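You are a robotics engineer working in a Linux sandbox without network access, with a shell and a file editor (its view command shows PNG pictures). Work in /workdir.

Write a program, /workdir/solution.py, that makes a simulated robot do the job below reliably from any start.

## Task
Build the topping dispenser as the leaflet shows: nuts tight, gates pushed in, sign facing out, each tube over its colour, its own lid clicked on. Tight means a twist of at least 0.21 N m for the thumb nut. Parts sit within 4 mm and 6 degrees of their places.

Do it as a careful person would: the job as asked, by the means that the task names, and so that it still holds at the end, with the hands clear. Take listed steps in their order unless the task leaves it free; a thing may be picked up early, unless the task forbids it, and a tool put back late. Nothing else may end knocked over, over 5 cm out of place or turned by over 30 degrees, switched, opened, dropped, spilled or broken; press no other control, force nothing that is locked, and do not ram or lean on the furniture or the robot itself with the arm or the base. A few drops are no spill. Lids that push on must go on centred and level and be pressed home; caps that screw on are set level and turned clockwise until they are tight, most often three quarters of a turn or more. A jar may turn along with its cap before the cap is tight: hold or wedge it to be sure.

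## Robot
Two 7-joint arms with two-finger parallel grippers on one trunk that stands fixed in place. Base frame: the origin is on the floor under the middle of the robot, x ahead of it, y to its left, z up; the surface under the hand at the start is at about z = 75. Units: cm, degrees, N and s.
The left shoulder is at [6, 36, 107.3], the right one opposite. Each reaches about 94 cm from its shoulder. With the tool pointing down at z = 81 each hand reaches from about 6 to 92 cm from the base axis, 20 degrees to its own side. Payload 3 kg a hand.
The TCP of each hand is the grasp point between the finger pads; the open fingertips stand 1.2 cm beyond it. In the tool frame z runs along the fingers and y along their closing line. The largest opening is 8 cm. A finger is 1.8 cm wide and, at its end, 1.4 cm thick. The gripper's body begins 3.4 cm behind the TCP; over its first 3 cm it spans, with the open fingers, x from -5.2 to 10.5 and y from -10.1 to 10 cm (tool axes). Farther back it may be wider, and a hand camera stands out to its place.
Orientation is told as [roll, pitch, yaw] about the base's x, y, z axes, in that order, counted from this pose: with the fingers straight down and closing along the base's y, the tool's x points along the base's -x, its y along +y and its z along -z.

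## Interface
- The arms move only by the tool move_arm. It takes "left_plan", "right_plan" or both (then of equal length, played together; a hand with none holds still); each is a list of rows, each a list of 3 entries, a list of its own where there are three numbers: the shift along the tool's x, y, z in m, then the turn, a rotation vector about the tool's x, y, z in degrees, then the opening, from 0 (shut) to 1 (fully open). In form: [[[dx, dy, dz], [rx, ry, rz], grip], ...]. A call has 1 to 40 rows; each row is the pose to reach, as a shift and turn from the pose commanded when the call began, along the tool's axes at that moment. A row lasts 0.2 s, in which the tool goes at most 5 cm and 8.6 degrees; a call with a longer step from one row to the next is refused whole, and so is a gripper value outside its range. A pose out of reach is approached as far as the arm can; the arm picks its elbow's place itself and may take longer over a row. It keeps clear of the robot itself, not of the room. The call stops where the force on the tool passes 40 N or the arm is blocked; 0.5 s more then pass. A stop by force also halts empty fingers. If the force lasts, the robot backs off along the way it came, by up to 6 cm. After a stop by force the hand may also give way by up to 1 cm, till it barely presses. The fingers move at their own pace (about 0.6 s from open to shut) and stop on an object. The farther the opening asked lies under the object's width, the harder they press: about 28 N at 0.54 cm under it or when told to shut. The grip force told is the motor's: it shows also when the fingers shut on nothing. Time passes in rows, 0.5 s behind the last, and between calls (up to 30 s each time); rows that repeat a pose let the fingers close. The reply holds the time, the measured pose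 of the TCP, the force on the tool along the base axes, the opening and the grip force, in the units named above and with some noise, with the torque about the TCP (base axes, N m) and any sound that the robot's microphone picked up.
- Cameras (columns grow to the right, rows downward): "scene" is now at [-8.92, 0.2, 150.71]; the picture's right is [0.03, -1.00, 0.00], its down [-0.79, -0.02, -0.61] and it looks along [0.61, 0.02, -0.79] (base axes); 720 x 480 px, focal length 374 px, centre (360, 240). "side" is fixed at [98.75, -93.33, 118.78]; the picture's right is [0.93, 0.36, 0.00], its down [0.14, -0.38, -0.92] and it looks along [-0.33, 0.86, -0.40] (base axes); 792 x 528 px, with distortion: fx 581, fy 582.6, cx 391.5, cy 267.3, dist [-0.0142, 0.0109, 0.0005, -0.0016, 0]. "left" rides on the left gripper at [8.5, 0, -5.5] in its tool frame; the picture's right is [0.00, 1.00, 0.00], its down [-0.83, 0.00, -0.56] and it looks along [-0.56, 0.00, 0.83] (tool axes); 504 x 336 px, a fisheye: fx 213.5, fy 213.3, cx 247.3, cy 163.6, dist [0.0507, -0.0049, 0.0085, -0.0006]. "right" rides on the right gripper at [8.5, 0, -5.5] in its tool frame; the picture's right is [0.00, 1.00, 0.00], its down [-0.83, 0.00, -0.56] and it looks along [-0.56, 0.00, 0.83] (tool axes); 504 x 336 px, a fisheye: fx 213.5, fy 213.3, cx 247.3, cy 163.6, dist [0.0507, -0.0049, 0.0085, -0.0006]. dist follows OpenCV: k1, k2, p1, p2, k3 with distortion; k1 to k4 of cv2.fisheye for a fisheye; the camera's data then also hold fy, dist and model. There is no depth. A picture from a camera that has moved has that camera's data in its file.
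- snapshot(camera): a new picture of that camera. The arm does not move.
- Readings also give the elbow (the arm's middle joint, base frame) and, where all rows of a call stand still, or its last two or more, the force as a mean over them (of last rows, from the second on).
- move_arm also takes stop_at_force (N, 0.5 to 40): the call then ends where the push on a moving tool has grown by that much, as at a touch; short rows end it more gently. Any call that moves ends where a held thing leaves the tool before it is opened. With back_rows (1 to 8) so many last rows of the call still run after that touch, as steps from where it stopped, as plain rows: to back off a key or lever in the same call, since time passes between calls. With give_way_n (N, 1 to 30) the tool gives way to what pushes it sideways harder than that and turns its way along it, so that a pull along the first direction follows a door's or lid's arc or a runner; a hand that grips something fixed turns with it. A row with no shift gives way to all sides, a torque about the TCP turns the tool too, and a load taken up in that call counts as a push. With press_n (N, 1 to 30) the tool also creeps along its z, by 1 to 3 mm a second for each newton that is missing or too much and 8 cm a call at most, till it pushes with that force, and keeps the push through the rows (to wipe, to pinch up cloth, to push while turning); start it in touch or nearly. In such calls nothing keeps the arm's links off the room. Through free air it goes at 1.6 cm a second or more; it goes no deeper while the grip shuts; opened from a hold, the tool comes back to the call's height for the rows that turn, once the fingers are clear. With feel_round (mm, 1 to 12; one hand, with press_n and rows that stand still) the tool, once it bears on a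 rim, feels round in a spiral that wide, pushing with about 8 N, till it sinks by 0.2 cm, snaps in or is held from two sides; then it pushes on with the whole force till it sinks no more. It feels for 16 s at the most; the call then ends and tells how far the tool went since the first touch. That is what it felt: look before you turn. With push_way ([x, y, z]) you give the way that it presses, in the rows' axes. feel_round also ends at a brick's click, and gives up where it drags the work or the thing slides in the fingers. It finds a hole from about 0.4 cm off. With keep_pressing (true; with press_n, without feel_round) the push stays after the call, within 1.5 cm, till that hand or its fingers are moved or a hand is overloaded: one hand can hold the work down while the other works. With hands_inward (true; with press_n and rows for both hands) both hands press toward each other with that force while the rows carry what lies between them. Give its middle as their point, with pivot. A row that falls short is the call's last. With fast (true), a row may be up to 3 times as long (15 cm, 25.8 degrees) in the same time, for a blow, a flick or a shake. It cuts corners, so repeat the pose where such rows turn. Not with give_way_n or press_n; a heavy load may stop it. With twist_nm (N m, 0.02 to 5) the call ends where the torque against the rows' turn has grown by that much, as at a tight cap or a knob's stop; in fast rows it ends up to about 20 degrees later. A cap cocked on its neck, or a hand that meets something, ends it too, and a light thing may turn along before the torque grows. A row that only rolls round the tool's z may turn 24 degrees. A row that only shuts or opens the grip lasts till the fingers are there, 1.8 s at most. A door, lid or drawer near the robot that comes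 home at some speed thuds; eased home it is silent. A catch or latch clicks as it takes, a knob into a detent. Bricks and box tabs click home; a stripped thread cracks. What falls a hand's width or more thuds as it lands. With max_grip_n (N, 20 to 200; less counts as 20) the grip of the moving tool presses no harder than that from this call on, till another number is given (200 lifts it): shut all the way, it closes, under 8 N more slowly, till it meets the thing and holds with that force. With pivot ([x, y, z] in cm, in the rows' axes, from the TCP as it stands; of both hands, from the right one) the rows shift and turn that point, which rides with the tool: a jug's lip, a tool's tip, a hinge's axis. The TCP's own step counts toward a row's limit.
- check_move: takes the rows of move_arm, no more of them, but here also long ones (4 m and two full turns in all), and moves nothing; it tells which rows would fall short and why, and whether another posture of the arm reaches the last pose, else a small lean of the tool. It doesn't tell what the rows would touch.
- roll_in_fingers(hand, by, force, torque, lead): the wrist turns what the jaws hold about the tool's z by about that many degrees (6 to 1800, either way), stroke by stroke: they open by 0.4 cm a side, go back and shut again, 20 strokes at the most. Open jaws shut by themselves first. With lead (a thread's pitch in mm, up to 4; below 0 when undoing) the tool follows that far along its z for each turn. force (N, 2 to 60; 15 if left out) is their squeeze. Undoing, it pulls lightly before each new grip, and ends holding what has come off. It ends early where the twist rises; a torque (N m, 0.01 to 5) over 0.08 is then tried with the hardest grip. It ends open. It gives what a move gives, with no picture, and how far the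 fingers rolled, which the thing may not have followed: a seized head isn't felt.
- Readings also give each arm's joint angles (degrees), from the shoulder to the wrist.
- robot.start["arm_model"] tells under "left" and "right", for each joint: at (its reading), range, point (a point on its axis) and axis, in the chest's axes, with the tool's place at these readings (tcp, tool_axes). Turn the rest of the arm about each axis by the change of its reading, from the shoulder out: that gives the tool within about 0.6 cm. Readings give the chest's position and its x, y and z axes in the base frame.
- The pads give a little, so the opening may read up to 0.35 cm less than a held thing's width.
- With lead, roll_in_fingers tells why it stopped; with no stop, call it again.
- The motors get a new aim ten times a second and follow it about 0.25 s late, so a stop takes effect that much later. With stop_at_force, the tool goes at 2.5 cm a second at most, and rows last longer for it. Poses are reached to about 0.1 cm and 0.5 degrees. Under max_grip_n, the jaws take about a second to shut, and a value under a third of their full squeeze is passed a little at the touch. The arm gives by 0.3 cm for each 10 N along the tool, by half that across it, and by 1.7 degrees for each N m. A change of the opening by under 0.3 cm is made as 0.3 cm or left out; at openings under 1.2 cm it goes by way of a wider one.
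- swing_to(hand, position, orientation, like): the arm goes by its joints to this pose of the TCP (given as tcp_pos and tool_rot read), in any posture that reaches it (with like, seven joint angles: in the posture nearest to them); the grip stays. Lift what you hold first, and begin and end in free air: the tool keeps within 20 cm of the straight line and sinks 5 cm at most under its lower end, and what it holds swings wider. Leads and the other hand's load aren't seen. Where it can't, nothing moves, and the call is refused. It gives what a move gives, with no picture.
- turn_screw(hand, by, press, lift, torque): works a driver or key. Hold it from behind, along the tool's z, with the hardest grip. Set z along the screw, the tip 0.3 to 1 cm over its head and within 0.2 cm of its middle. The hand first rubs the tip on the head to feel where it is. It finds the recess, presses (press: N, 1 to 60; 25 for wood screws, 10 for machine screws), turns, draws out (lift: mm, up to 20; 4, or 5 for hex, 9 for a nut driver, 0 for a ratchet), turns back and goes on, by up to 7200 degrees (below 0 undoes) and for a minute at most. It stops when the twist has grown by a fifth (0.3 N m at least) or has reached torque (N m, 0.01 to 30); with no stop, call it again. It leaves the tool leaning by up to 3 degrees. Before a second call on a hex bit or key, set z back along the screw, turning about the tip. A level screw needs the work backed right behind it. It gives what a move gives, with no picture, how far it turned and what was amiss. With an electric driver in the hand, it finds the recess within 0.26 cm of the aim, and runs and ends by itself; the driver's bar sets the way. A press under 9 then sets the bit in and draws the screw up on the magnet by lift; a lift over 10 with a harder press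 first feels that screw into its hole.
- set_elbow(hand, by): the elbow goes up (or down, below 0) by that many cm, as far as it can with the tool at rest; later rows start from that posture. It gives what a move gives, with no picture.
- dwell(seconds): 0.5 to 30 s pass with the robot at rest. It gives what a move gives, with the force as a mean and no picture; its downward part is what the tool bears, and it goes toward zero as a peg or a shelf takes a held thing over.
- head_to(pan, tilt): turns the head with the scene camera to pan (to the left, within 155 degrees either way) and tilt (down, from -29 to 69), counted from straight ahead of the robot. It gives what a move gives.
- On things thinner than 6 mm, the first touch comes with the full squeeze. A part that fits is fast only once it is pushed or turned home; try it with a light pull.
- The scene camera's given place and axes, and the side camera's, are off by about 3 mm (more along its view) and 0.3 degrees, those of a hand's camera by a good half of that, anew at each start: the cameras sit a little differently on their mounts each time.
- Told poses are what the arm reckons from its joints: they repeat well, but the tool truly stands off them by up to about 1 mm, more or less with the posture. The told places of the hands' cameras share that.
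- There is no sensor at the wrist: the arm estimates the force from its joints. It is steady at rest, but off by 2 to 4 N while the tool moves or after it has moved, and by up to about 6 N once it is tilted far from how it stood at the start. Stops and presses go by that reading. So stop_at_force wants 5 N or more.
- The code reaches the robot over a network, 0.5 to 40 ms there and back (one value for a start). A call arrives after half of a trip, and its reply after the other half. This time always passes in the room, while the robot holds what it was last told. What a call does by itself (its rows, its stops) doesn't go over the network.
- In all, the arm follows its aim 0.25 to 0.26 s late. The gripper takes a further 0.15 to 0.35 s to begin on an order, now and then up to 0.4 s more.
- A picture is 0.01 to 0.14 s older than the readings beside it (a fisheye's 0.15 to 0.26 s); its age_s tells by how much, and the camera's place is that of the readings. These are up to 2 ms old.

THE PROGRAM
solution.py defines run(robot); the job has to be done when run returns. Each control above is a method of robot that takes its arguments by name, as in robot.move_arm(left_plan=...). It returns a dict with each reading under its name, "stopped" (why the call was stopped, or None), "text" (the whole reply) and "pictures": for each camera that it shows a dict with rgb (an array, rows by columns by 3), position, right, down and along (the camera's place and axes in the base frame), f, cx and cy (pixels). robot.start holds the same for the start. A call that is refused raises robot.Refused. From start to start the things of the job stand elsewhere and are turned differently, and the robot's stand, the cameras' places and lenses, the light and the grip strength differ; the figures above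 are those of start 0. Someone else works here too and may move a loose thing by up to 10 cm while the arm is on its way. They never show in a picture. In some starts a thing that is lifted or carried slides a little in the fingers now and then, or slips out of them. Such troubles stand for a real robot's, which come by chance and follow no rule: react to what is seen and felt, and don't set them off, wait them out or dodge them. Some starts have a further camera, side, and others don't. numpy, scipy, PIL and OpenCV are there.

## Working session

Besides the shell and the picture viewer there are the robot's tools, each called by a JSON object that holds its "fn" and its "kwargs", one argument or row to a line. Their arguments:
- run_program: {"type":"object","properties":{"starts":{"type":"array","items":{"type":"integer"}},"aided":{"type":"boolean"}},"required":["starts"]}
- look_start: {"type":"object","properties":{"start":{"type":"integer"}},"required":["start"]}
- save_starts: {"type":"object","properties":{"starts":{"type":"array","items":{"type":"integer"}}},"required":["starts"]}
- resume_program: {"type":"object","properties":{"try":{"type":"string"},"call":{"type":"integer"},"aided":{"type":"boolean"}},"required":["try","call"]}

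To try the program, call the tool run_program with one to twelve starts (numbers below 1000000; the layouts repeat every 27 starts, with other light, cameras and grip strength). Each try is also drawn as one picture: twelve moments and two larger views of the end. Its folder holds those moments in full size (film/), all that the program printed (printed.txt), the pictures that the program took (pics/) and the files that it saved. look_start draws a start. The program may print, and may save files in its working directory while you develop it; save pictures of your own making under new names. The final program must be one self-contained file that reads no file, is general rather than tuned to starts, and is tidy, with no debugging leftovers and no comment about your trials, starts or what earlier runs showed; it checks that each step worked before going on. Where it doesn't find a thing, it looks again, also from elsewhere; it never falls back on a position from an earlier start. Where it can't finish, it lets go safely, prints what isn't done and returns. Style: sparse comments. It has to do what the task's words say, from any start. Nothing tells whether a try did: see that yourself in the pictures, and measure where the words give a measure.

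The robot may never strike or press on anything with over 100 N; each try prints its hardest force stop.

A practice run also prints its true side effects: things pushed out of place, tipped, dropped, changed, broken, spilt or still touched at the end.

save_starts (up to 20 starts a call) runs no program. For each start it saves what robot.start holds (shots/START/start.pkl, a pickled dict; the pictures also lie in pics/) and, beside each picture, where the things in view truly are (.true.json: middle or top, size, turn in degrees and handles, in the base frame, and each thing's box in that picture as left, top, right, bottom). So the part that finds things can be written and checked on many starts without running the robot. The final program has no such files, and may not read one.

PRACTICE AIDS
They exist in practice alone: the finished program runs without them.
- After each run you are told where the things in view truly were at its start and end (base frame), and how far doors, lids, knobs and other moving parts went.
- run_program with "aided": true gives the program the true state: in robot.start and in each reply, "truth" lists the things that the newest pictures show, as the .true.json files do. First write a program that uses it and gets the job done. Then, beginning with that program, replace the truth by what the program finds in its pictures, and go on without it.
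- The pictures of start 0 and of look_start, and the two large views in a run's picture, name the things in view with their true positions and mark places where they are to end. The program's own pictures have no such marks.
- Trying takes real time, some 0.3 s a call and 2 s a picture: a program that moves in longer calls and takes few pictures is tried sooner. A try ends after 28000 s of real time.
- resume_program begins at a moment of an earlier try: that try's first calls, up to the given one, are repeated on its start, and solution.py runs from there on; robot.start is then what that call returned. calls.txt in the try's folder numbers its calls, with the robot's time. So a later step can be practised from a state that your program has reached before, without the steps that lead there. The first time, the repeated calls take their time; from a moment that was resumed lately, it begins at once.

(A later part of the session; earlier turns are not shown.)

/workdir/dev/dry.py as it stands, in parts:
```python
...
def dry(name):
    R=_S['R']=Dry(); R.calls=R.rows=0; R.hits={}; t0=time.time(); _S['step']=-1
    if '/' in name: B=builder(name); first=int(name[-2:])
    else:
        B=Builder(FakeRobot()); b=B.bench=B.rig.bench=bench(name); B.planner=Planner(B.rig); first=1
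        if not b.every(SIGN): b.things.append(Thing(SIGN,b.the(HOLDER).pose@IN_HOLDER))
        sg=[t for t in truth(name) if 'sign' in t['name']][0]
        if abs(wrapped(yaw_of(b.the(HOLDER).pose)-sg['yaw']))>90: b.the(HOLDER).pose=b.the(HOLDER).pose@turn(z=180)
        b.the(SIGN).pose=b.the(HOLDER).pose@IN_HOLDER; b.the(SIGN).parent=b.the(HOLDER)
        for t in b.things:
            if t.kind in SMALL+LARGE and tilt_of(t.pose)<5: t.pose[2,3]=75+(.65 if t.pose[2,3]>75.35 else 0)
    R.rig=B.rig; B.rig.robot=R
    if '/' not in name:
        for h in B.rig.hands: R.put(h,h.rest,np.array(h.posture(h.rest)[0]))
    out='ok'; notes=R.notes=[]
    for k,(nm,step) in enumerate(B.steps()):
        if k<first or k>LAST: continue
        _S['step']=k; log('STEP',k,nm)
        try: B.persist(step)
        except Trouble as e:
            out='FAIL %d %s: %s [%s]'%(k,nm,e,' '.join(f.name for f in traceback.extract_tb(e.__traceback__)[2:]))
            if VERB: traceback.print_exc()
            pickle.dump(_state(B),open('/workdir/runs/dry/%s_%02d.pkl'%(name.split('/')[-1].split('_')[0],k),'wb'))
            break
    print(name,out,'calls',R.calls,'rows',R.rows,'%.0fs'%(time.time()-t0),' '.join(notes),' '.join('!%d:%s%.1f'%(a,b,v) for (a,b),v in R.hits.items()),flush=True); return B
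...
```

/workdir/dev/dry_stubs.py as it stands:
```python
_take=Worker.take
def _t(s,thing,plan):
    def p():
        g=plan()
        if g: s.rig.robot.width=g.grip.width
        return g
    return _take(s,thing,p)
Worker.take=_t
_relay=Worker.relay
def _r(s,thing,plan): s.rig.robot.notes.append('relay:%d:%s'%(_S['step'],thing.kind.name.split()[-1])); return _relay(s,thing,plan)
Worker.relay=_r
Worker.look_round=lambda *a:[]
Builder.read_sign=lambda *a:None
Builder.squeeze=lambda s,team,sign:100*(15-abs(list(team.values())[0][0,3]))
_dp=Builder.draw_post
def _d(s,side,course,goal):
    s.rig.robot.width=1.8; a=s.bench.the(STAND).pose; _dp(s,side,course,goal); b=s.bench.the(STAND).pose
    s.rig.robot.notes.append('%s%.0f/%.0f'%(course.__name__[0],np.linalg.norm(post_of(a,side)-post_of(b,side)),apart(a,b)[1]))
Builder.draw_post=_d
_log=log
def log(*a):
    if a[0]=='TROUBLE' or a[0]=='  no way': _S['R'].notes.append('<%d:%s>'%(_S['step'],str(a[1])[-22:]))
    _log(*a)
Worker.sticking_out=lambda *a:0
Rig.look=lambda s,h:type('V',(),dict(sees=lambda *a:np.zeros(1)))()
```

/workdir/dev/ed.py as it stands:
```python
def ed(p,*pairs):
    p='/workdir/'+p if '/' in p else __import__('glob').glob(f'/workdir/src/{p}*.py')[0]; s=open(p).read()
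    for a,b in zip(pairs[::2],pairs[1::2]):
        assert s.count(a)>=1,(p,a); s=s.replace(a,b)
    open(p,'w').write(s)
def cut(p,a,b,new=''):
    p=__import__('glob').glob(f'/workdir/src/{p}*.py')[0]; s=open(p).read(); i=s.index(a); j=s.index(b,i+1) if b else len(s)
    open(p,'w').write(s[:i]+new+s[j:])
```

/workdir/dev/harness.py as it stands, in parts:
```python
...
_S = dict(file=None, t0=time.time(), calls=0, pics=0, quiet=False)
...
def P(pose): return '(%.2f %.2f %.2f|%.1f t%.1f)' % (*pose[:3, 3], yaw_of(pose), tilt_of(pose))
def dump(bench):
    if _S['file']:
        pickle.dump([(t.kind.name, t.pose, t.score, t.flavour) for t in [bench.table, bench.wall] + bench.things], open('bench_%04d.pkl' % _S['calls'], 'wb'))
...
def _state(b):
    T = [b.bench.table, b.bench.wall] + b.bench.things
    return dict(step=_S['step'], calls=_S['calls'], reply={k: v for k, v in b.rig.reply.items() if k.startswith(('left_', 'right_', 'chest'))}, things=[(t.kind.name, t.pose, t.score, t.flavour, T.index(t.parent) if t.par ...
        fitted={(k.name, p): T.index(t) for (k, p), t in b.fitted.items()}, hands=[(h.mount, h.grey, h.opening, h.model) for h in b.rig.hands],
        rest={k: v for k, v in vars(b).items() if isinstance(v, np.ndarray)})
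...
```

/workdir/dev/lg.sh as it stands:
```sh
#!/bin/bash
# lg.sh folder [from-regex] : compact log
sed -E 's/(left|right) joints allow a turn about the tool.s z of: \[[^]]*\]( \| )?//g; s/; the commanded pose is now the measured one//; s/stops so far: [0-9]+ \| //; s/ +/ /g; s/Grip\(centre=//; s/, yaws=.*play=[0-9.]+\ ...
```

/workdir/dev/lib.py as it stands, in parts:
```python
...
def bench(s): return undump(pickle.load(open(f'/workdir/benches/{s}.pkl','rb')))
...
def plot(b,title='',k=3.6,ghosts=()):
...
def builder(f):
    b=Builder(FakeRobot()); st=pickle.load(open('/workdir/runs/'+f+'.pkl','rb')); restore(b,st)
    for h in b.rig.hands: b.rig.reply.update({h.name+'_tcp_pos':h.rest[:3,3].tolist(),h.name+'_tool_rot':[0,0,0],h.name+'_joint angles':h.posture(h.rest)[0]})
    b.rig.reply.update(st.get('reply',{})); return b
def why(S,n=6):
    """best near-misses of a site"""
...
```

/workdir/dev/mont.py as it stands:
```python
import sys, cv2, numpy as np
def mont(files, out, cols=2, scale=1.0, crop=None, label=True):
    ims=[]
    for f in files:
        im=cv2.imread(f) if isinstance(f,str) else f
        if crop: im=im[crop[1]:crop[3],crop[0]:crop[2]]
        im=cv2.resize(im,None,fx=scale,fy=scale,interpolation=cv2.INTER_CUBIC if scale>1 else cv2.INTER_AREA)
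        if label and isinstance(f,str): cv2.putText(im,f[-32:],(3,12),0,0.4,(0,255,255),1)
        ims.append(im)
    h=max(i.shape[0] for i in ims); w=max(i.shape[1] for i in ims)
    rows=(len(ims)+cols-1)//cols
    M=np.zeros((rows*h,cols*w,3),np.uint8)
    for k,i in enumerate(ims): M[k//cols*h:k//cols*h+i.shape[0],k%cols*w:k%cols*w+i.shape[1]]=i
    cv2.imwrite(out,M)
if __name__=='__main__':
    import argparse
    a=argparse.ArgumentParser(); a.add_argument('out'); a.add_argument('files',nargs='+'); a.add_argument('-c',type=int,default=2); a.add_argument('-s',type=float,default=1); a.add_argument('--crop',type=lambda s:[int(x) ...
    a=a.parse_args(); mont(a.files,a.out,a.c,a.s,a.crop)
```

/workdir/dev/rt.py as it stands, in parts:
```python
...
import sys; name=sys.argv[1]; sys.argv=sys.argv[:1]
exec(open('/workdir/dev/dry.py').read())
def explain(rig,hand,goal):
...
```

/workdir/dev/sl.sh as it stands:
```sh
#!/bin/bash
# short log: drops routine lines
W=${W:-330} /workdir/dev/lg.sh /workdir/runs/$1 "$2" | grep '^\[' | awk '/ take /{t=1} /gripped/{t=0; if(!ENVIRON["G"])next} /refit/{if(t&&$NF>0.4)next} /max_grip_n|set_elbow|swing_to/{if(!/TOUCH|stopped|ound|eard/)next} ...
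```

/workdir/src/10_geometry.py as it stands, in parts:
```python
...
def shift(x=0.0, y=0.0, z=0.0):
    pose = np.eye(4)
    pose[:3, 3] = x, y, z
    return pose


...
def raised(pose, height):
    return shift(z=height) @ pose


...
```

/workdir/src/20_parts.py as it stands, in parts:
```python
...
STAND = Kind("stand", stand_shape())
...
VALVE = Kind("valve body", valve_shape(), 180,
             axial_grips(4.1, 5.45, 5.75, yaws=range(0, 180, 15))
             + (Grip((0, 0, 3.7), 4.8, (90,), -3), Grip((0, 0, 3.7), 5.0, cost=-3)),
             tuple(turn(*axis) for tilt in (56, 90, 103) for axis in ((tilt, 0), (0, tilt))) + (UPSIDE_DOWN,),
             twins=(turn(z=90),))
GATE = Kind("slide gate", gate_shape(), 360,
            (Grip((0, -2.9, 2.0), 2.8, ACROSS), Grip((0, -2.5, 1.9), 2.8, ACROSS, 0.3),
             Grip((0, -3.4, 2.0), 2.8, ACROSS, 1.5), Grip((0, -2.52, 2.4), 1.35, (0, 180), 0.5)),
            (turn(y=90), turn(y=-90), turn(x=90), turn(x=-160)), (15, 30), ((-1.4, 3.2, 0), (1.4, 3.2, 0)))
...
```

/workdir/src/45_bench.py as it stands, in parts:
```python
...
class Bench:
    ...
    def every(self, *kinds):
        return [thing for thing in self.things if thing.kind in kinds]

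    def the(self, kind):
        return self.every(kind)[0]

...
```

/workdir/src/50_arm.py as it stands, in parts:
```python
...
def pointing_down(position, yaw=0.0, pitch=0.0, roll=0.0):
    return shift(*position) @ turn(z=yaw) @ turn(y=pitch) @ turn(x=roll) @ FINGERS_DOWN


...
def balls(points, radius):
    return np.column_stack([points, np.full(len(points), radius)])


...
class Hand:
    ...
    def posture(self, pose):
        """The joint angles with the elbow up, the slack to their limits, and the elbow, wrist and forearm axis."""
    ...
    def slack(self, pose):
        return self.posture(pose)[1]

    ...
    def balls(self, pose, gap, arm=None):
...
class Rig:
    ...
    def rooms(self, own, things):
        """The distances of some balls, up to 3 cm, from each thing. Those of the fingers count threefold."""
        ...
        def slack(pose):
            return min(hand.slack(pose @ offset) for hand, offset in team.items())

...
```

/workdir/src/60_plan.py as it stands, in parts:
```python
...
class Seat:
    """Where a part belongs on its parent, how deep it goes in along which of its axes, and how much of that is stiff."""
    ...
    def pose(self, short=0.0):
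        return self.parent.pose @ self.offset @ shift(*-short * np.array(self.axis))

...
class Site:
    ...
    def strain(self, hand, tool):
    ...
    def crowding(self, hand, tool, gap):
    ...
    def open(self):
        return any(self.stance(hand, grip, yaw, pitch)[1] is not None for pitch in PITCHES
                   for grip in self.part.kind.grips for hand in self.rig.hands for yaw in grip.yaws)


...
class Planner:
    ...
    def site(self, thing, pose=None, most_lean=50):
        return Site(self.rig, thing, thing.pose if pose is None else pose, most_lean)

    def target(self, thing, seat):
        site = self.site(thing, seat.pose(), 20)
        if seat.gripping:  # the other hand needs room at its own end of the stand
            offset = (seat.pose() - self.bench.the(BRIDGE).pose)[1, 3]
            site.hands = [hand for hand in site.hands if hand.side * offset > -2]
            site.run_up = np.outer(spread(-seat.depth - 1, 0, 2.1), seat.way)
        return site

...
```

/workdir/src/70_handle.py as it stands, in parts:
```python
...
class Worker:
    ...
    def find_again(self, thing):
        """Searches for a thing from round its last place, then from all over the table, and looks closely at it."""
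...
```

View /workdir/runs/034_start35/film.png

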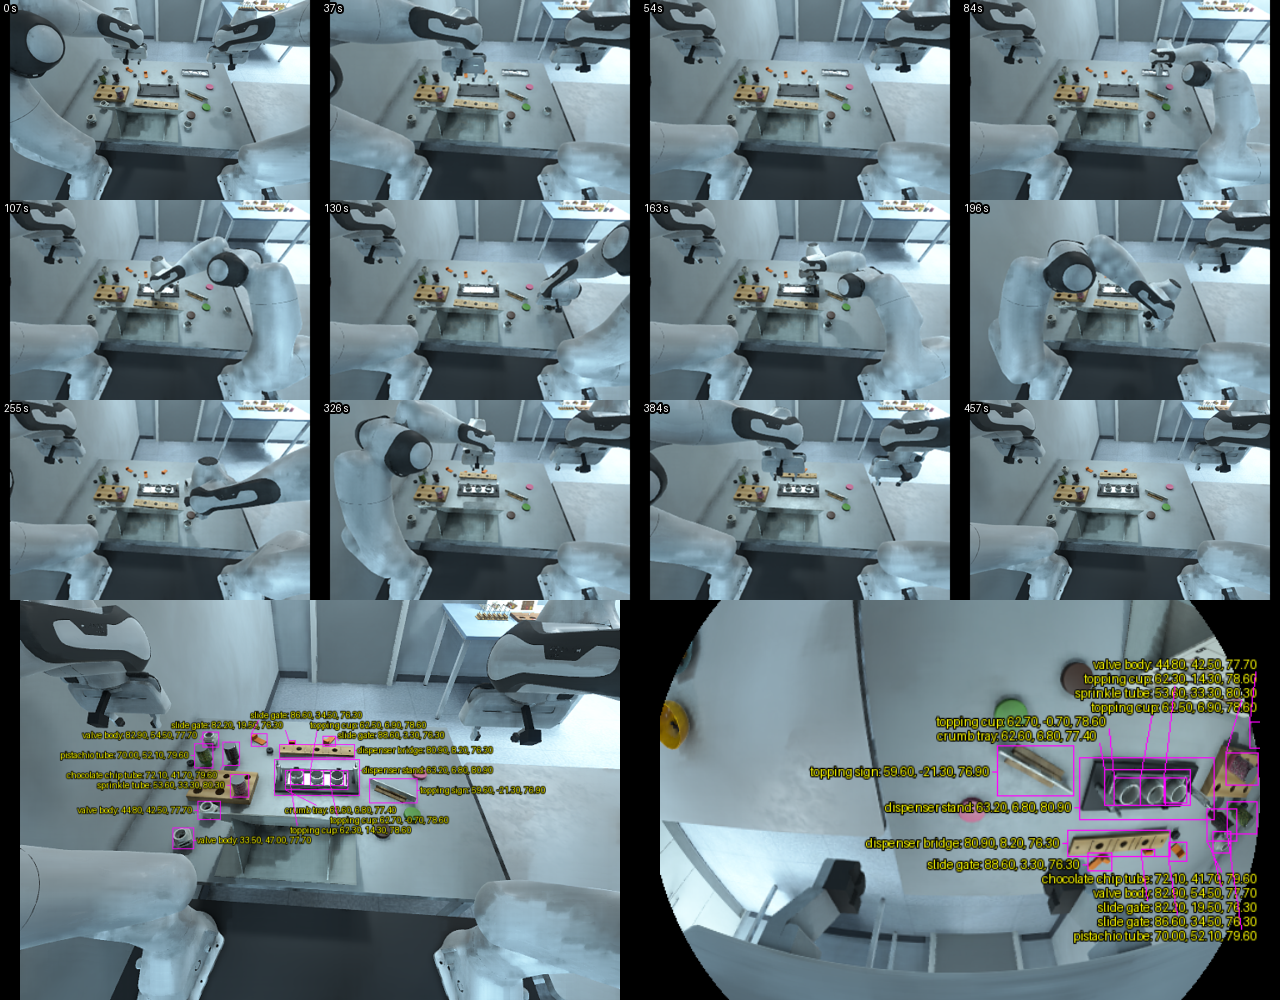

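```bash
cd /workdir && grep STEP runs/034_start31/log.txt | tr '\n' ' '; tail -1 runs/034_start31/log.txt; tail -1 runs/034_start35/log.txt; W=200 dev/sl.sh 034_start31 | grep -v "shove\|hold \[.*gap [0-9.]*$\|refit" | cut -c1-190 | head -150
```

```text
[0 0s] STEP 0 finding the parts [33 84s] STEP 1 stand [238 426s] STEP 2 crumb tray [259 455s] STEP 3 cup [281 495s] STEP 4 cup [304 533s] STEP 5 cup [328 566s] STEP 6 bridge [357 608s] STEP 7 thumb nut [384 651s] STEP 8 tightening it [410 886s] STEP 9 thumb nut [453 957s] STEP 10 tightening it [482 1238s] STEP 11 valve body [510 1282s] STEP 12 valve body [532 1331s] STEP 13 valve body [553 1376s] STEP 14 slide gate [598 1636s] STEP 15 slide gate [669 1941s] STEP 16 slide gate [712 2294s] STEP 17 tube [744 2369s] STEP 18 tube [789 2479s] end; cpu 145.52
[253 437s] end; cpu 62.49
[0] STEP 0 finding the parts
[33] mount [ .04 .01 -.01 -.16 -.12 -.11] 9
[33] mount [-.02 .01 .09 -.14 .18 .07] 9
[33] STEP 1 stand
[33] stand (67.46 -17.59 75.00|-97.4) -1 (51.00 10.00 75.00|120.0 t0.0) ['crumb tray', 'cup', 'slide gate', 'slide gate', 'slide gate', 'thumb nut']
[33] take crumb tray (53.20 24.03 75.00|11.7) left (0, 3.6, 2.15) lean 10 3.10
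[47] settle .08 .06
[55] take cup (42.82 .51 75.00|-.0) left (0, 0, 2.95) lean 0 .67
[70] {'saf': 6} left [60.05, 23.69, 77.93] F [.5, .4, .0] gap 4.83 TOUCH
[72] take slide gate (44.21 -32.54 75.00|3.8) right (0, -2.52, 2.4) lean 15 2.37
[93] take slide gate (39.52 -24.38 75.00|-6.3) left (0, -2.9, 2.0) lean 10 4.74
[107] found again slide gate [('(44.58 -28.86 75.00|-4.9)', np.float64(0.64))]
[107] take slide gate (44.58 -28.86 75.00|-4.9) left (0, -2.9, 2.0) lean 10 5.04
[126] take slide gate (46.32 -20.08 75.00|97.9) right (0, -2.9, 2.0) lean 10 .99
[146] take thumb nut (48.63 -6.13 75.00|0.0) left (0, 0, 1.6) lean 0 .76
[170] draw towed left (67.46 -17.65 75.00|-97.5) (61.22 -15.96 75.00|-71.3 t0.0) 1.77
[188] draw swung right (60.84 -16.18 75.00|-73.2) (51.09 9.75 75.00|120.0 t0.0) 1.77
[207] found again stand [('(52.61 11.51 75.00|128.9)', np.float64(0.66))]
[207] stand (52.61 11.51 75.00|128.9) -1 (51.00 10.00 75.00|120.0 t0.0) []
[212] draw towed left (52.60 11.58 75.00|128.9) (51.05 10.03 75.00|119.8 t0.0) 1.77
[213] {} left [59.42, -.92, 83.78] F [-.1, -1.5, -.4] gap 1.77 stops so far: 1, the hardest at 40 N | stopped in row 5 (left hand): the force on the tool passed its limit at 40 N (the readin
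[213] TROUBLE a move was stopped: stopped in row 5 (left hand): the force on the tool passed its limit at 40 N (the readings are from after the stop)
[222] stand (51.88 10.90 75.00|125.4) -1 (51.00 10.00 75.00|120.0 t0.0) []
[227] draw towed left (51.87 10.98 75.00|125.3) (50.99 9.99 75.00|120.0 t0.0) 1.77
[238] STEP 2 crumb tray
[238] take crumb tray (54.05 35.66 75.00|0.0) left (0, 3.6, 2.15) lean 0 3.11
[256] {'saf': 7} left [53.51, 11.39, 78.79] F [.2, -.8, -.9] gap .27 stops so far: 1, the hardest at 40 N | TOUCH
[256] short -.01
[259] seated [ .03 .13 .26 .39 -.72 .1 ] .54
[259] STEP 3 cup
[259] take cup (70.37 26.89 75.00|0.0) left (0, 0, 2.95) lean 0 1.25
[278] short -.07
[281] seated [ .17 -.1 .03 -.42 -.48 0 ] .66
[281] STEP 4 cup
[281] take cup (76.35 18.98 75.00|0.0) left (0, 0, 2.95) lean 0 .57
[301] {'saf': 7} left [50.47, 9.51, 79.98] F [-.3, -1.1, .3] gap 4.77 stops so far: 1, the hardest at 40 N | TOUCH
[301] short .03
[304] seated [ .17 -.01 -.11 .07 -.91 0 ] .65
[304] STEP 5 cup
[304] take cup (60.19 23.67 75.00|-.0) left (0, 0, 3.25) lean 10 1.18
[325] {'saf': 7} left [46.64, 15.99, 80.23] F [.5, -2.5, -1.0] gap 4.80 stops so far: 1, the hardest at 40 N | TOUCH
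[325] short .02
[328] seated [ .17 -.12 -.04 -.12 -.49 0 ] .66
[328] STEP 6 bridge
[328] take bridge (80.68 -17.81 75.00|87.7) right (0, 0, 2.46) lean 0 3.57
[353] settle .10 .12
[354] short .01
[357] seated [ .1 .05 -.12 .06 .11 -.06] .72
[357] STEP 7 thumb nut
[357] take thumb nut (63.11 11.58 75.00|0.0) left (0, 0, 1.95) lean 0 1.05
[380] settle .10 .03
[381] {'saf': 7} left [57.33, -2.44, 88.61] F [1.4, .2, .0] gap 2.88 stops so far: 1, the hardest at 40 N | TOUCH
[381] short 1.02
[384] seated [ .22 -.01 .59 -.23 -.1 0 ] .66
[384] STEP 8 tightening it
[388] roll_in_fingers left [57.28, -2.52, 87.98] F [.8, 1.0, -.7] gap 4.47 stops so far: 1, the hardest at 40 N | fingers rolled: 
[391] roll_in_fingers left [57.3, -2.55, 87.66] F [.0, -.3, -1.4] gap 4.47 stops so far: 1, the hardest at 40 N | fingers rolled: 
[394] roll_in_fingers left [57.3, -2.51, 87.62] F [.2, -.3, .2] gap 4.47 stops so far: 1, the hardest at 40 N | fingers rolled: 94
[409] {'saf': 6} left [57.25, -2.61, 88.56] F [.3, .1, .3] gap .00 stops so far: 1, the hardest at 40 N | TOUCH
[410] nut top -.01
[410] STEP 9 thumb nut
[410] take thumb nut (54.59 -36.16 75.00|0.0) right (0, 0, 1.6) lean 10 .91
[426] {'saf': 6} right [51.09, -21.31, 76.56] F [2.1, 2.3, 1.1] gap 2.91 stops so far: 1, the hardest at 40 N | TOUCH
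[428] take thumb nut (51.00 -21.33 75.00|0.0) left (0, 0, 1.95) lean 0 1.86
[450] {'saf': 7} left [43.31, 21.66, 88.65] F [1.7, .8, -.2] gap 2.85 stops so far: 1, the hardest at 40 N | TOUCH
[450] short 1.13
[453] seated [ .05 -.06 .66 -.6 -.23 0 ] .66
[453] STEP 10 tightening it
[459] roll_in_fingers left [43.15, 21.67, 87.94] F [.4, -1.1, -.4] gap 4.53 stops so far: 1, the hardest at 40 N | fingers rolled:
[462] roll_in_fingers left [43.16, 21.67, 87.74] F [2.4, -.6, -.7] gap 4.53 stops so far: 1, the hardest at 40 N | fingers rolled:
[465] roll_in_fingers left [43.15, 21.67, 87.73] F [.8, -1.6, -.9] gap 4.53 stops so far: 1, the hardest at 40 N | fingers rolled:
[481] {'saf': 6} left [43.1, 21.73, 88.62] F [-.5, .0, 1.9] gap .00 stops so far: 1, the hardest at 40 N | TOUCH
[482] nut top .05
[482] STEP 11 valve body
[482] take valve body (39.94 -40.57 75.00|21.3) right (0, 0, 3.7) lean 10 -1.43
[506] settle .10 .07
[507] {'saf': 7} right [54.04, 3.01, 87.1] F [2.3, 3.6, 1.0] gap 4.95 stops so far: 1, the hardest at 40 N | TOUCH
[507] short -.02
[510] seated [-.05 .01 -.01 .43 .92 -.41] .62
[510] STEP 12 valve body
[510] take valve body (70.22 -39.21 75.65|88.5) right (0, 0, 5.45) lean 10 1.85
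[529] {'saf': 7} right [50.23, 9.53, 88.98] F [.8, 3.2, 1.0] gap 3.99 stops so far: 1, the hardest at 40 N | TOUCH
[529] short .14
[532] seated [ .09 .07 -.05 -.41 -1.22 .89] .64
[532] STEP 13 valve body
[532] take valve body (74.77 -69.92 75.00|-145.9) right (0, 0, 5.75) lean 20 4.83
[550] short .02
[553] seated [ .11 .06 -.03 .1 -.21 -.2 ] .63
[553] STEP 14 slide gate
[553] take slide gate (50.97 -45.03 75.00|-.2) right (0, -3.4, 2.0) lean 0 2.80
[569] brace 31 6.60 left (13.52 .98 13.79|150.0 t165.0) [ 0 -.26 -.97] 3.80
[572] {'press_n': 25, 'keep_pressing': True, 'push_way': [-.26, -.0, .97]} left [43.11, 21.19, 88.79] F [-7.2, -.7, 25.8] gap 1.50 stops so far: 1, the hardest at 40 N
[572] braced [-.08 .04 0 .2 0 -.01] [-7.2 -.7 25.8]
[596] sticks out [-.01 .05 0 0 0 .01] .63
[598] seated [ .11 .09 -.2 -.11 -.29 .08] .64
[598] STEP 15 slide gate
[598] take slide gate (42.00 -54.30 75.00|59.9) right (0, -3.4, 2.0) lean 10 3.44
[612] TROUBLE the other hand can't hold the stand
[629] take slide gate (60.04 23.66 75.00|30.0) left (0, -3.4, 2.0) lean 0 2.18
[642] brace 10 6.52 right (-14.21 .70 13.88|180.0 t135.0) [-.35 .62 -.71] 2.45
[645] {'press_n': 25, 'keep_pressing': True, 'push_way': [.71, -.0, .71]} right [57.09, -2.85, 88.87] F [-4.9, -.2, 24.5] gap 1.53 stops so far: 1, the hardest at 40 N
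[645] braced [-.02 .04 -.01 .33 .03 .31] [-4.9 -.2 24.5]
[667] sticks out [0 .04 0 0 0 .01] .55
[669] seated [ .13 .05 -.21 -.03 -.05 0 ] .59
[669] STEP 16 slide gate
[669] take slide gate (33.03 -33.27 75.00|29.7) left (0, -2.9, 2.0) lean 10 4.38
[683] brace 53 3.50 right (-7.81 .70 15.38|180.0 t135.0) [-.35 .62 -.71] 3.18
[686] {'press_n': 25, 'keep_pressing': True, 'push_way': [.71, -.0, .71]} right [53.91, 2.69, 90.37] F [-5.4, -1.5, 24.6] gap 1.53 stops so far: 1, the hardest at 40 N
[686] braced [-.05 .01 -.01 .3 .09 -.11] [-5.4 -1.5 24.6]
[710] sticks out [-.01 .11 0 0 0 .01] .50
[712] seated [ .01 -.02 -.19 3.16 -5.46 .04] .44
[712] STEP 17 tube
[712] take tube (63.52 -66.18 75.00|0.0) right (0, 0, 7.4) lean 0 .50
[734] short .06
[737] seated [ .34 .31 -.29 .72 -.56 0 ] .62
[744] seated [ .06 -.03 -.13 -.28 -.01 0 ] .26
[744] STEP 18 tube
[744] take tube (78.25 -39.50 75.65|0.0) right (0, 0, 7.4) lean 0 .88
[776] found again tube [('(107.53 21.58 75.00|0.0)', np.float64(0.24))]
[776] TROUBLE there is no way to take the tube
[782] TROUBLE there is no way to take the tube
[788] TROUBLE there is no way to take the tube
[789] end; cpu 145.52
```

```bash
cd /workdir
python - <<'E'
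exec(open('/workdir/dev/ed.py').read())
ed('dev/dry.py',"        _S['step']=k; log('STEP',k,nm)\n","        _S['step']=k; log('STEP',k,nm); tag=name.split('/')[-1].split('_')[0]\n        if tag!='state' and not os.environ.get('NOSAVE'): pickle.dump(_state(B),open('/workdir/runs/dry/%s_%02d.pkl'%(tag,k),'wb'))\n",
"            pickle.dump(_state(B),open('/workdir/runs/dry/%s_%02d.pkl'%(name.split('/')[-1].split('_')[0],k),'wb'))\n","")
E
ls -lt runs/dry | head -16; cat dev/rt.py; cat > /tmp/a.py <<'E'
exec(open('/workdir/dev/lib.py').read())
ims=[]
for n in '1_15 2_14 5_19 7_24 9_26 11_16 12_27 13_07 20_14 21_04 25_14 26_16'.split():
    B=builder('dry/'+n); ims.append(plot(B.bench,n,k=3))
cv2.imwrite('/tmp/m.png',np.vstack([np.hstack(ims[i:i+4]) for i in range(0,12,4)]))
E
python /tmp/a.py
```

```text
total 288
-rw-r--r-- 1 agent agent 8972 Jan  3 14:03 23_26.pkl
-rw-r--r-- 1 agent agent 8874 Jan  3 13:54 26_16.pkl
-rw-r--r-- 1 agent agent 8865 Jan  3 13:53 25_14.pkl
-rw-r--r-- 1 agent agent 8850 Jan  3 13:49 20_14.pkl
-rw-r--r-- 1 agent agent 8763 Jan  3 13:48 21_04.pkl
-rw-r--r-- 1 agent agent 8793 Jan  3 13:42 13_07.pkl
-rw-r--r-- 1 agent agent 8972 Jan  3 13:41 9_26.pkl
-rw-r--r-- 1 agent agent 9115 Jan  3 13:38 12_27.pkl
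-rw-r--r-- 1 agent agent 8871 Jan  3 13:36 11_16.pkl
-rw-r--r-- 1 agent agent 8943 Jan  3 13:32 7_24.pkl
-rw-r--r-- 1 agent agent 8913 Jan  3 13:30 5_19.pkl
-rw-r--r-- 1 agent agent 8856 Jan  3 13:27 2_14.pkl
-rw-r--r-- 1 agent agent 8858 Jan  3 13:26 1_15.pkl
-rw-r--r-- 1 agent agent 8995 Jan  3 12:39 state_14.pkl
-rw-r--r-- 1 agent agent 8840 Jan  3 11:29 26_14.pkl
"""rt.py LAYOUT: explains the first failing route of a dry run."""
import sys; name=sys.argv[1]; sys.argv=sys.argv[:1]
exec(open('/workdir/dev/dry.py').read())
def explain(rig,hand,goal):
    print(hand.name,'from',P(hand.pose),np.round(hand.reading('joint angles')),'to',P(goal),np.round(hand.posture(goal)[0]),'slack %.1f %.1f'%(hand.slack(hand.pose),hand.slack(goal)))
    T=[rig.bench.wall]+rig.bench.others(hand.load)
    for hgt in (85,92,100):
      for lw in (0,1):
        a=raised(hand.pose,max(hgt-hand.pose[2,3],0)); b=raised(goal,max(hgt-goal[2,3],0))
        path=[hand.pose]+between(hand.pose,a,2.6,7)+between(a,b,3.8,7.5,lw)+between(b,goal,2.6,7)
        arms=hand.follow(path); k=max(k for k in range(1,len(path)+1) if k==1 or hand.follow(path[:k]))
        rm=np.array([rig.rooms(hand.balls(p,max(hand.gap,hand.opening),arms[i] if arms else None),T) for i,p in enumerate(path)])
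        print(hgt,lw,'n',len(path),'follow ok to',k,'slack %.1f'%min(map(hand.slack,path)),'apart %.1f'%min(rig.arms_apart({hand:p}) for p in path),'room',T[rm.min(0).argmin()].kind.name,np.round(rm.min(1),1))
_tr=Rig.travel
def tr(s,h,g,*a):
    try: _tr(s,h,g,*a)
    except Trouble: explain(s,h,g); raise
Rig.travel=tr
dry(name)
```

View /tmp/m.png

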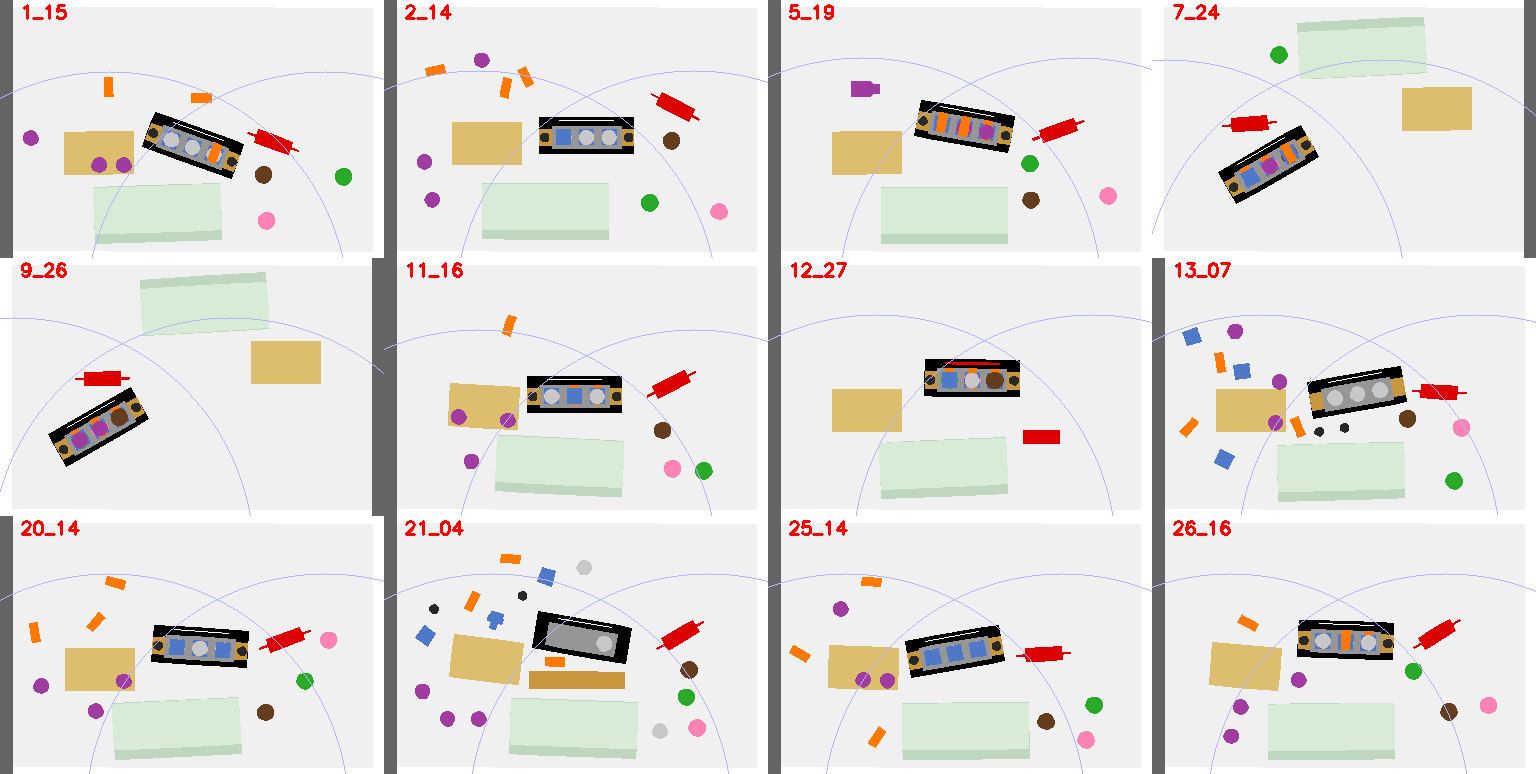

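```bash
cd /workdir && cat > /tmp/a.py <<'E'
exec(open('/workdir/dev/lib.py').read())
for n in '2_14 20_14 25_14'.split():
    B=builder('dry/'+n); pl=B.planner; print('==',n,P(B.bench.the(STAND).pose))
    seat=Seat(B.fitted[VALVE,-1],shift(0,-.65,2.72),5.03,axis=(0,1,0),gripping=True)
    g=[t for t in B.bench.every(GATE) if not t.parent]
    S=pl.target(g[0],seat); print([h.name for h in S.hands])
    for gr in GATE.grips:
        for y in gr.yaws:
            for p in (0,10,-10,15,-15,20,-20):
                for h in S.hands:
                    t=S.part.pose@pointing_down(gr.centre,y,p); st=S.strain(h,t)
                    if h.slack(t)>-2:
                        own=np.vstack([h.balls(t,gr.width+gr.play)+(*o,0) for o in S.run_up]); r=B.rig.rooms(own,S.things)
                        if r.min()>0: print('  ',gr.centre,y,p,'slack %.1f %.1f strain %.1f crowd %.1f'%(h.slack(t),h.slack(raised(t,12)),st,S.crowding(h,t,gr.width+gr.play)),S.things[r.argmin()].kind.name,'%.2f'%r.min(),np.round(h.posture(t)[0]), 'runup slack %.1f'%h.slack(raised(seat.pose(6.5)@pointing_down(gr.centre,y,p),6)))
    for t in g: why(pl.site(t),0)
E
python /tmp/a.py
```

```text
== 2_14 (64.50 -0.00 75.00|90.0 t0.0)
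['right']
   (0, -2.9, 2.0) 90 0 slack 11.0 11.0 strain 0.5 crowd 2.4 valve body 0.45 [  25.   35.    0.   97.    0.   48. -155.] runup slack 6.5
   (0, -2.9, 2.0) 90 10 slack 8.0 12.1 strain 0.8 crowd 1.3 valve body 0.85 [  25.   31.    0.  106.   -8.   34. -149.] runup slack 9.9
   (0, -2.9, 2.0) 90 15 slack 5.6 10.2 strain 1.2 crowd 1.3 valve body 0.87 [  25.   30.    0.  109.  -14.   28. -143.] runup slack 9.7
   (0, -2.9, 2.0) 90 20 slack 3.4 7.9 strain 1.7 crowd 1.3 valve body 0.99 [  25.   30.    0.  112.  -23.   22. -135.] runup slack 7.3
   (0, -2.9, 2.0) 270 0 slack 12.7 11.3 strain 0.2 crowd 2.4 valve body 0.45 [25. 35.  0. 97.  0. 48. 25.] runup slack 6.5
   (0, -2.9, 2.0) 270 -10 slack 8.0 12.5 strain 0.5 crowd 1.3 valve body 0.85 [ 25.  31.   0. 106.  -8.  34.  31.] runup slack 9.9
   (0, -2.9, 2.0) 270 -15 slack 5.6 10.2 strain 0.9 crowd 1.6 valve body 0.77 [ 25.  30.   0. 109. -14.  28.  37.] runup slack 9.7
   (0, -3.4, 2.0) 90 0 slack 10.9 10.8 strain 0.5 crowd 0.0 valve body 1.95 [  25.   35.    0.   96.    0.   49. -155.] runup slack 6.0
   (0, -3.4, 2.0) 90 10 slack 8.1 12.0 strain 0.8 crowd 0.0 valve body 1.98 [  25.   32.    0.  105.   -7.   35. -149.] runup slack 9.4
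   (0, -3.4, 2.0) 90 -10 slack 8.9 7.2 strain 0.8 crowd 0.4 valve body 1.37 [  24.   40.    0.   85.    4.   63. -159.] runup slack 2.4
   (0, -3.4, 2.0) 90 15 slack 5.8 10.3 strain 1.2 crowd 0.3 valve body 1.56 [  25.   31.    0.  108.  -14.   28. -144.] runup slack 9.9
   (0, -3.4, 2.0) 90 -15 slack 7.1 5.4 strain 1.2 crowd 0.8 valve body 1.11 [  23.   44.    0.   79.    6.   71. -160.] runup slack 0.6
   (0, -3.4, 2.0) 90 20 slack 3.5 8.0 strain 1.7 crowd 1.2 valve body 1.03 [  25.   30.    0.  111.  -22.   22. -136.] runup slack 7.5
   (0, -3.4, 2.0) 90 -20 slack 5.3 3.6 strain 1.8 crowd 1.3 valve body 0.88 [  23.   48.    0.   72.    8.   79. -160.] runup slack -1.3
   (0, -3.4, 2.0) 270 0 slack 12.4 10.8 strain 0.2 crowd 0.0 valve body 1.95 [25. 35.  0. 96.  0. 49. 25.] runup slack 6.0
   (0, -3.4, 2.0) 270 10 slack 8.9 7.2 strain 0.5 crowd 0.4 valve body 1.37 [24. 40.  0. 85.  4. 63. 21.] runup slack 2.4
   (0, -3.4, 2.0) 270 -10 slack 8.1 12.6 strain 0.5 crowd 0.1 valve body 1.74 [ 25.  32.   0. 105.  -7.  35.  31.] runup slack 9.4
   (0, -3.4, 2.0) 270 15 slack 7.1 5.4 strain 0.9 crowd 0.8 valve body 1.11 [23. 44.  0. 79.  6. 71. 20.] runup slack 0.6
   (0, -3.4, 2.0) 270 -15 slack 5.8 10.3 strain 0.9 crowd 1.6 valve body 0.77 [ 25.  31.   0. 108. -14.  28.  36.] runup slack 9.9
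   (0, -3.4, 2.0) 270 20 slack 5.3 3.6 strain 1.4 crowd 1.3 valve body 0.88 [23. 48.  0. 72.  8. 79. 20.] runup slack -1.3
slide gate (86.13 50.36 75.00|-167.9 t0.0) 0 open
slide gate (83.89 20.20 75.00|-63.5 t0.0) 24 open
slide gate (80.29 26.89 75.00|-101.2 t0.0) 51 open
== 20_14 (61.59 5.72 75.00|86.2 t0.0)
['right']
   (0, -2.9, 2.0) 90 0 slack 12.5 11.7 strain 0.5 crowd 2.4 valve body 0.45 [  30.   34.    0.   99.    0.   48. -146.] runup slack 7.4
   (0, -2.9, 2.0) 90 10 slack 8.2 12.8 strain 0.8 crowd 1.3 valve body 0.85 [  31.   31.    0.  106.  -10.   35. -137.] runup slack 10.5
   (0, -2.9, 2.0) 90 15 slack 6.2 10.7 strain 1.1 crowd 1.3 valve body 0.87 [  31.   30.    0.  109.  -17.   30. -131.] runup slack 10.0
   (0, -2.9, 2.0) 90 20 slack 4.2 8.6 strain 1.6 crowd 1.3 valve body 0.99 [  31.   29.    0.  111.  -27.   25. -122.] runup slack 7.7
   (0, -2.9, 2.0) 270 0 slack 12.5 11.7 strain 0.2 crowd 2.4 valve body 0.45 [30. 34.  0. 99.  0. 48. 34.] runup slack 7.4
   (0, -2.9, 2.0) 270 -10 slack 8.2 12.8 strain 0.5 crowd 1.3 valve body 0.85 [ 31.  31.   0. 106. -10.  35.  43.] runup slack 10.5
   (0, -2.9, 2.0) 270 -15 slack 6.2 10.7 strain 0.9 crowd 1.6 valve body 0.77 [ 31.  30.   0. 109. -17.  30.  49.] runup slack 10.0
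   (0, -3.4, 2.0) 90 0 slack 12.7 11.3 strain 0.5 crowd 0.0 valve body 1.95 [  30.   35.    0.   97.    0.   48. -146.] runup slack 7.0
   (0, -3.4, 2.0) 90 10 slack 8.4 12.9 strain 0.8 crowd 0.0 valve body 1.98 [  31.   32.    0.  105.  -10.   36. -138.] runup slack 10.1
   (0, -3.4, 2.0) 90 -10 slack 9.7 8.0 strain 0.8 crowd 0.4 valve body 1.37 [  29.   39.    0.   88.    6.   62. -151.] runup slack 3.6
   (0, -3.4, 2.0) 90 15 slack 6.3 10.8 strain 1.1 crowd 0.3 valve body 1.56 [  31.   31.    0.  108.  -17.   30. -131.] runup slack 10.1
   (0, -3.4, 2.0) 90 -15 slack 8.0 6.4 strain 1.2 crowd 0.8 valve body 1.11 [  28.   42.    0.   82.    8.   69. -152.] runup slack 1.9
   (0, -3.4, 2.0) 90 20 slack 4.3 8.7 strain 1.6 crowd 1.2 valve body 1.03 [  31.   30.    0.  111.  -27.   25. -123.] runup slack 7.9
   (0, -3.4, 2.0) 90 -20 slack 6.4 4.7 strain 1.7 crowd 1.3 valve body 0.88 [  27.   45.    0.   76.   10.   76. -153.] runup slack 0.2
   (0, -3.4, 2.0) 270 0 slack 12.7 11.3 strain 0.2 crowd 0.0 valve body 1.95 [30. 35.  0. 97.  0. 48. 34.] runup slack 7.0
   (0, -3.4, 2.0) 270 10 slack 9.7 8.0 strain 0.5 crowd 0.4 valve body 1.37 [29. 39.  0. 88.  6. 62. 29.] runup slack 3.6
   (0, -3.4, 2.0) 270 -10 slack 8.4 12.9 strain 0.5 crowd 0.1 valve body 1.74 [ 31.  32.   0. 105. -10.  36.  42.] runup slack 10.1
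   (0, -3.4, 2.0) 270 15 slack 8.0 6.4 strain 0.9 crowd 0.8 valve body 1.11 [28. 42.  0. 82.  8. 69. 28.] runup slack 1.9
   (0, -3.4, 2.0) 270 -15 slack 6.3 10.8 strain 0.9 crowd 1.6 valve body 0.77 [ 31.  31.   0. 108. -17.  30.  49.] runup slack 10.1
   (0, -3.4, 2.0) 270 20 slack 6.4 4.7 strain 1.4 crowd 1.3 valve body 0.88 [27. 45.  0. 76. 10. 76. 27.] runup slack 0.2
slide gate (66.19 60.77 75.00|-80.9 t0.0) 5 open
slide gate (69.72 40.45 75.00|-133.9 t0.0) 46 open
slide gate (82.82 33.92 75.00|164.9 t0.0) 50 open
== 25_14 (60.00 -0.00 75.00|100.0 t0.0)
['right']
   (0, -2.9, 2.0) 90 0 slack 8.9 8.9 strain 0.6 crowd 2.4 valve body 0.45 [  27.   30.    0.  104.    0.   45. -163.] runup slack 8.5
   (0, -2.9, 2.0) 90 10 slack 6.8 9.7 strain 0.9 crowd 1.3 valve body 0.85 [  27.   27.    0.  113.   -6.   30. -159.] runup slack 9.3
   (0, -2.9, 2.0) 90 15 slack 4.3 9.1 strain 1.3 crowd 1.3 valve body 0.87 [  27.   27.    0.  116.  -11.   23. -154.] runup slack 8.5
   (0, -2.9, 2.0) 90 20 slack 1.9 6.6 strain 2.0 crowd 1.3 valve body 0.99 [  26.   26.    0.  119.  -19.   17. -146.] runup slack 6.0
   (0, -2.9, 2.0) 270 0 slack 11.7 13.9 strain 0.2 crowd 2.4 valve body 0.45 [ 27.  30.   0. 104.   0.  45.  17.] runup slack 8.8
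   (0, -2.9, 2.0) 270 -10 slack 6.8 11.5 strain 0.5 crowd 1.3 valve body 0.85 [ 27.  27.   0. 113.  -6.  30.  21.] runup slack 11.1
   (0, -2.9, 2.0) 270 -15 slack 4.3 9.1 strain 0.9 crowd 1.6 valve body 0.77 [ 27.  27.   0. 116. -11.  23.  26.] runup slack 8.5
   (0, -3.4, 2.0) 90 0 slack 8.9 8.9 strain 0.6 crowd 0.0 valve body 1.95 [  26.   31.    0.  103.    0.   46. -164.] runup slack 8.3
   (0, -3.4, 2.0) 90 10 slack 6.9 9.7 strain 0.8 crowd 0.0 valve body 1.98 [  27.   28.    0.  112.   -6.   31. -159.] runup slack 9.2
   (0, -3.4, 2.0) 90 -10 slack 8.2 8.4 strain 0.8 crowd 0.4 valve body 1.37 [  26.   36.    0.   93.    3.   61. -166.] runup slack 4.5
   (0, -3.4, 2.0) 90 15 slack 4.5 9.2 strain 1.3 crowd 0.3 valve body 1.56 [  27.   27.    0.  115.  -11.   24. -154.] runup slack 8.7
   (0, -3.4, 2.0) 90 -15 slack 8.1 7.7 strain 1.2 crowd 0.8 valve body 1.11 [  25.   39.    0.   87.    4.   68. -167.] runup slack 2.6
   (0, -3.4, 2.0) 90 20 slack 2.0 6.7 strain 2.0 crowd 1.2 valve body 1.03 [  26.   27.    0.  118.  -19.   17. -147.] runup slack 6.1
   (0, -3.4, 2.0) 90 -20 slack 7.5 5.8 strain 1.7 crowd 1.3 valve body 0.88 [  25.   43.    0.   81.    5.   76. -167.] runup slack 0.7
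   (0, -3.4, 2.0) 270 0 slack 11.9 13.4 strain 0.2 crowd 0.0 valve body 1.95 [ 26.  31.   0. 103.   0.  46.  16.] runup slack 8.3
   (0, -3.4, 2.0) 270 10 slack 11.3 9.6 strain 0.4 crowd 0.4 valve body 1.37 [26. 36.  0. 93.  3. 61. 14.] runup slack 4.5
   (0, -3.4, 2.0) 270 -10 slack 6.9 11.6 strain 0.5 crowd 0.1 valve body 1.74 [ 27.  28.   0. 112.  -6.  31.  21.] runup slack 11.2
   (0, -3.4, 2.0) 270 15 slack 9.4 7.7 strain 0.8 crowd 0.8 valve body 1.11 [25. 39.  0. 87.  4. 68. 13.] runup slack 2.6
   (0, -3.4, 2.0) 270 -15 slack 4.5 9.2 strain 0.9 crowd 1.6 valve body 0.77 [ 27.  27.   0. 115. -11.  24.  26.] runup slack 8.7
   (0, -3.4, 2.0) 270 20 slack 7.5 5.8 strain 1.3 crowd 1.3 valve body 0.88 [25. 43.  0. 81.  5. 76. 13.] runup slack 0.7
slide gate (59.09 51.70 75.00|149.2 t0.0) 0 open
slide gate (31.32 25.94 75.00|-123.0 t0.0) 16 open
slide gate (83.11 27.75 75.00|177.1 t0.0) 39 open
```

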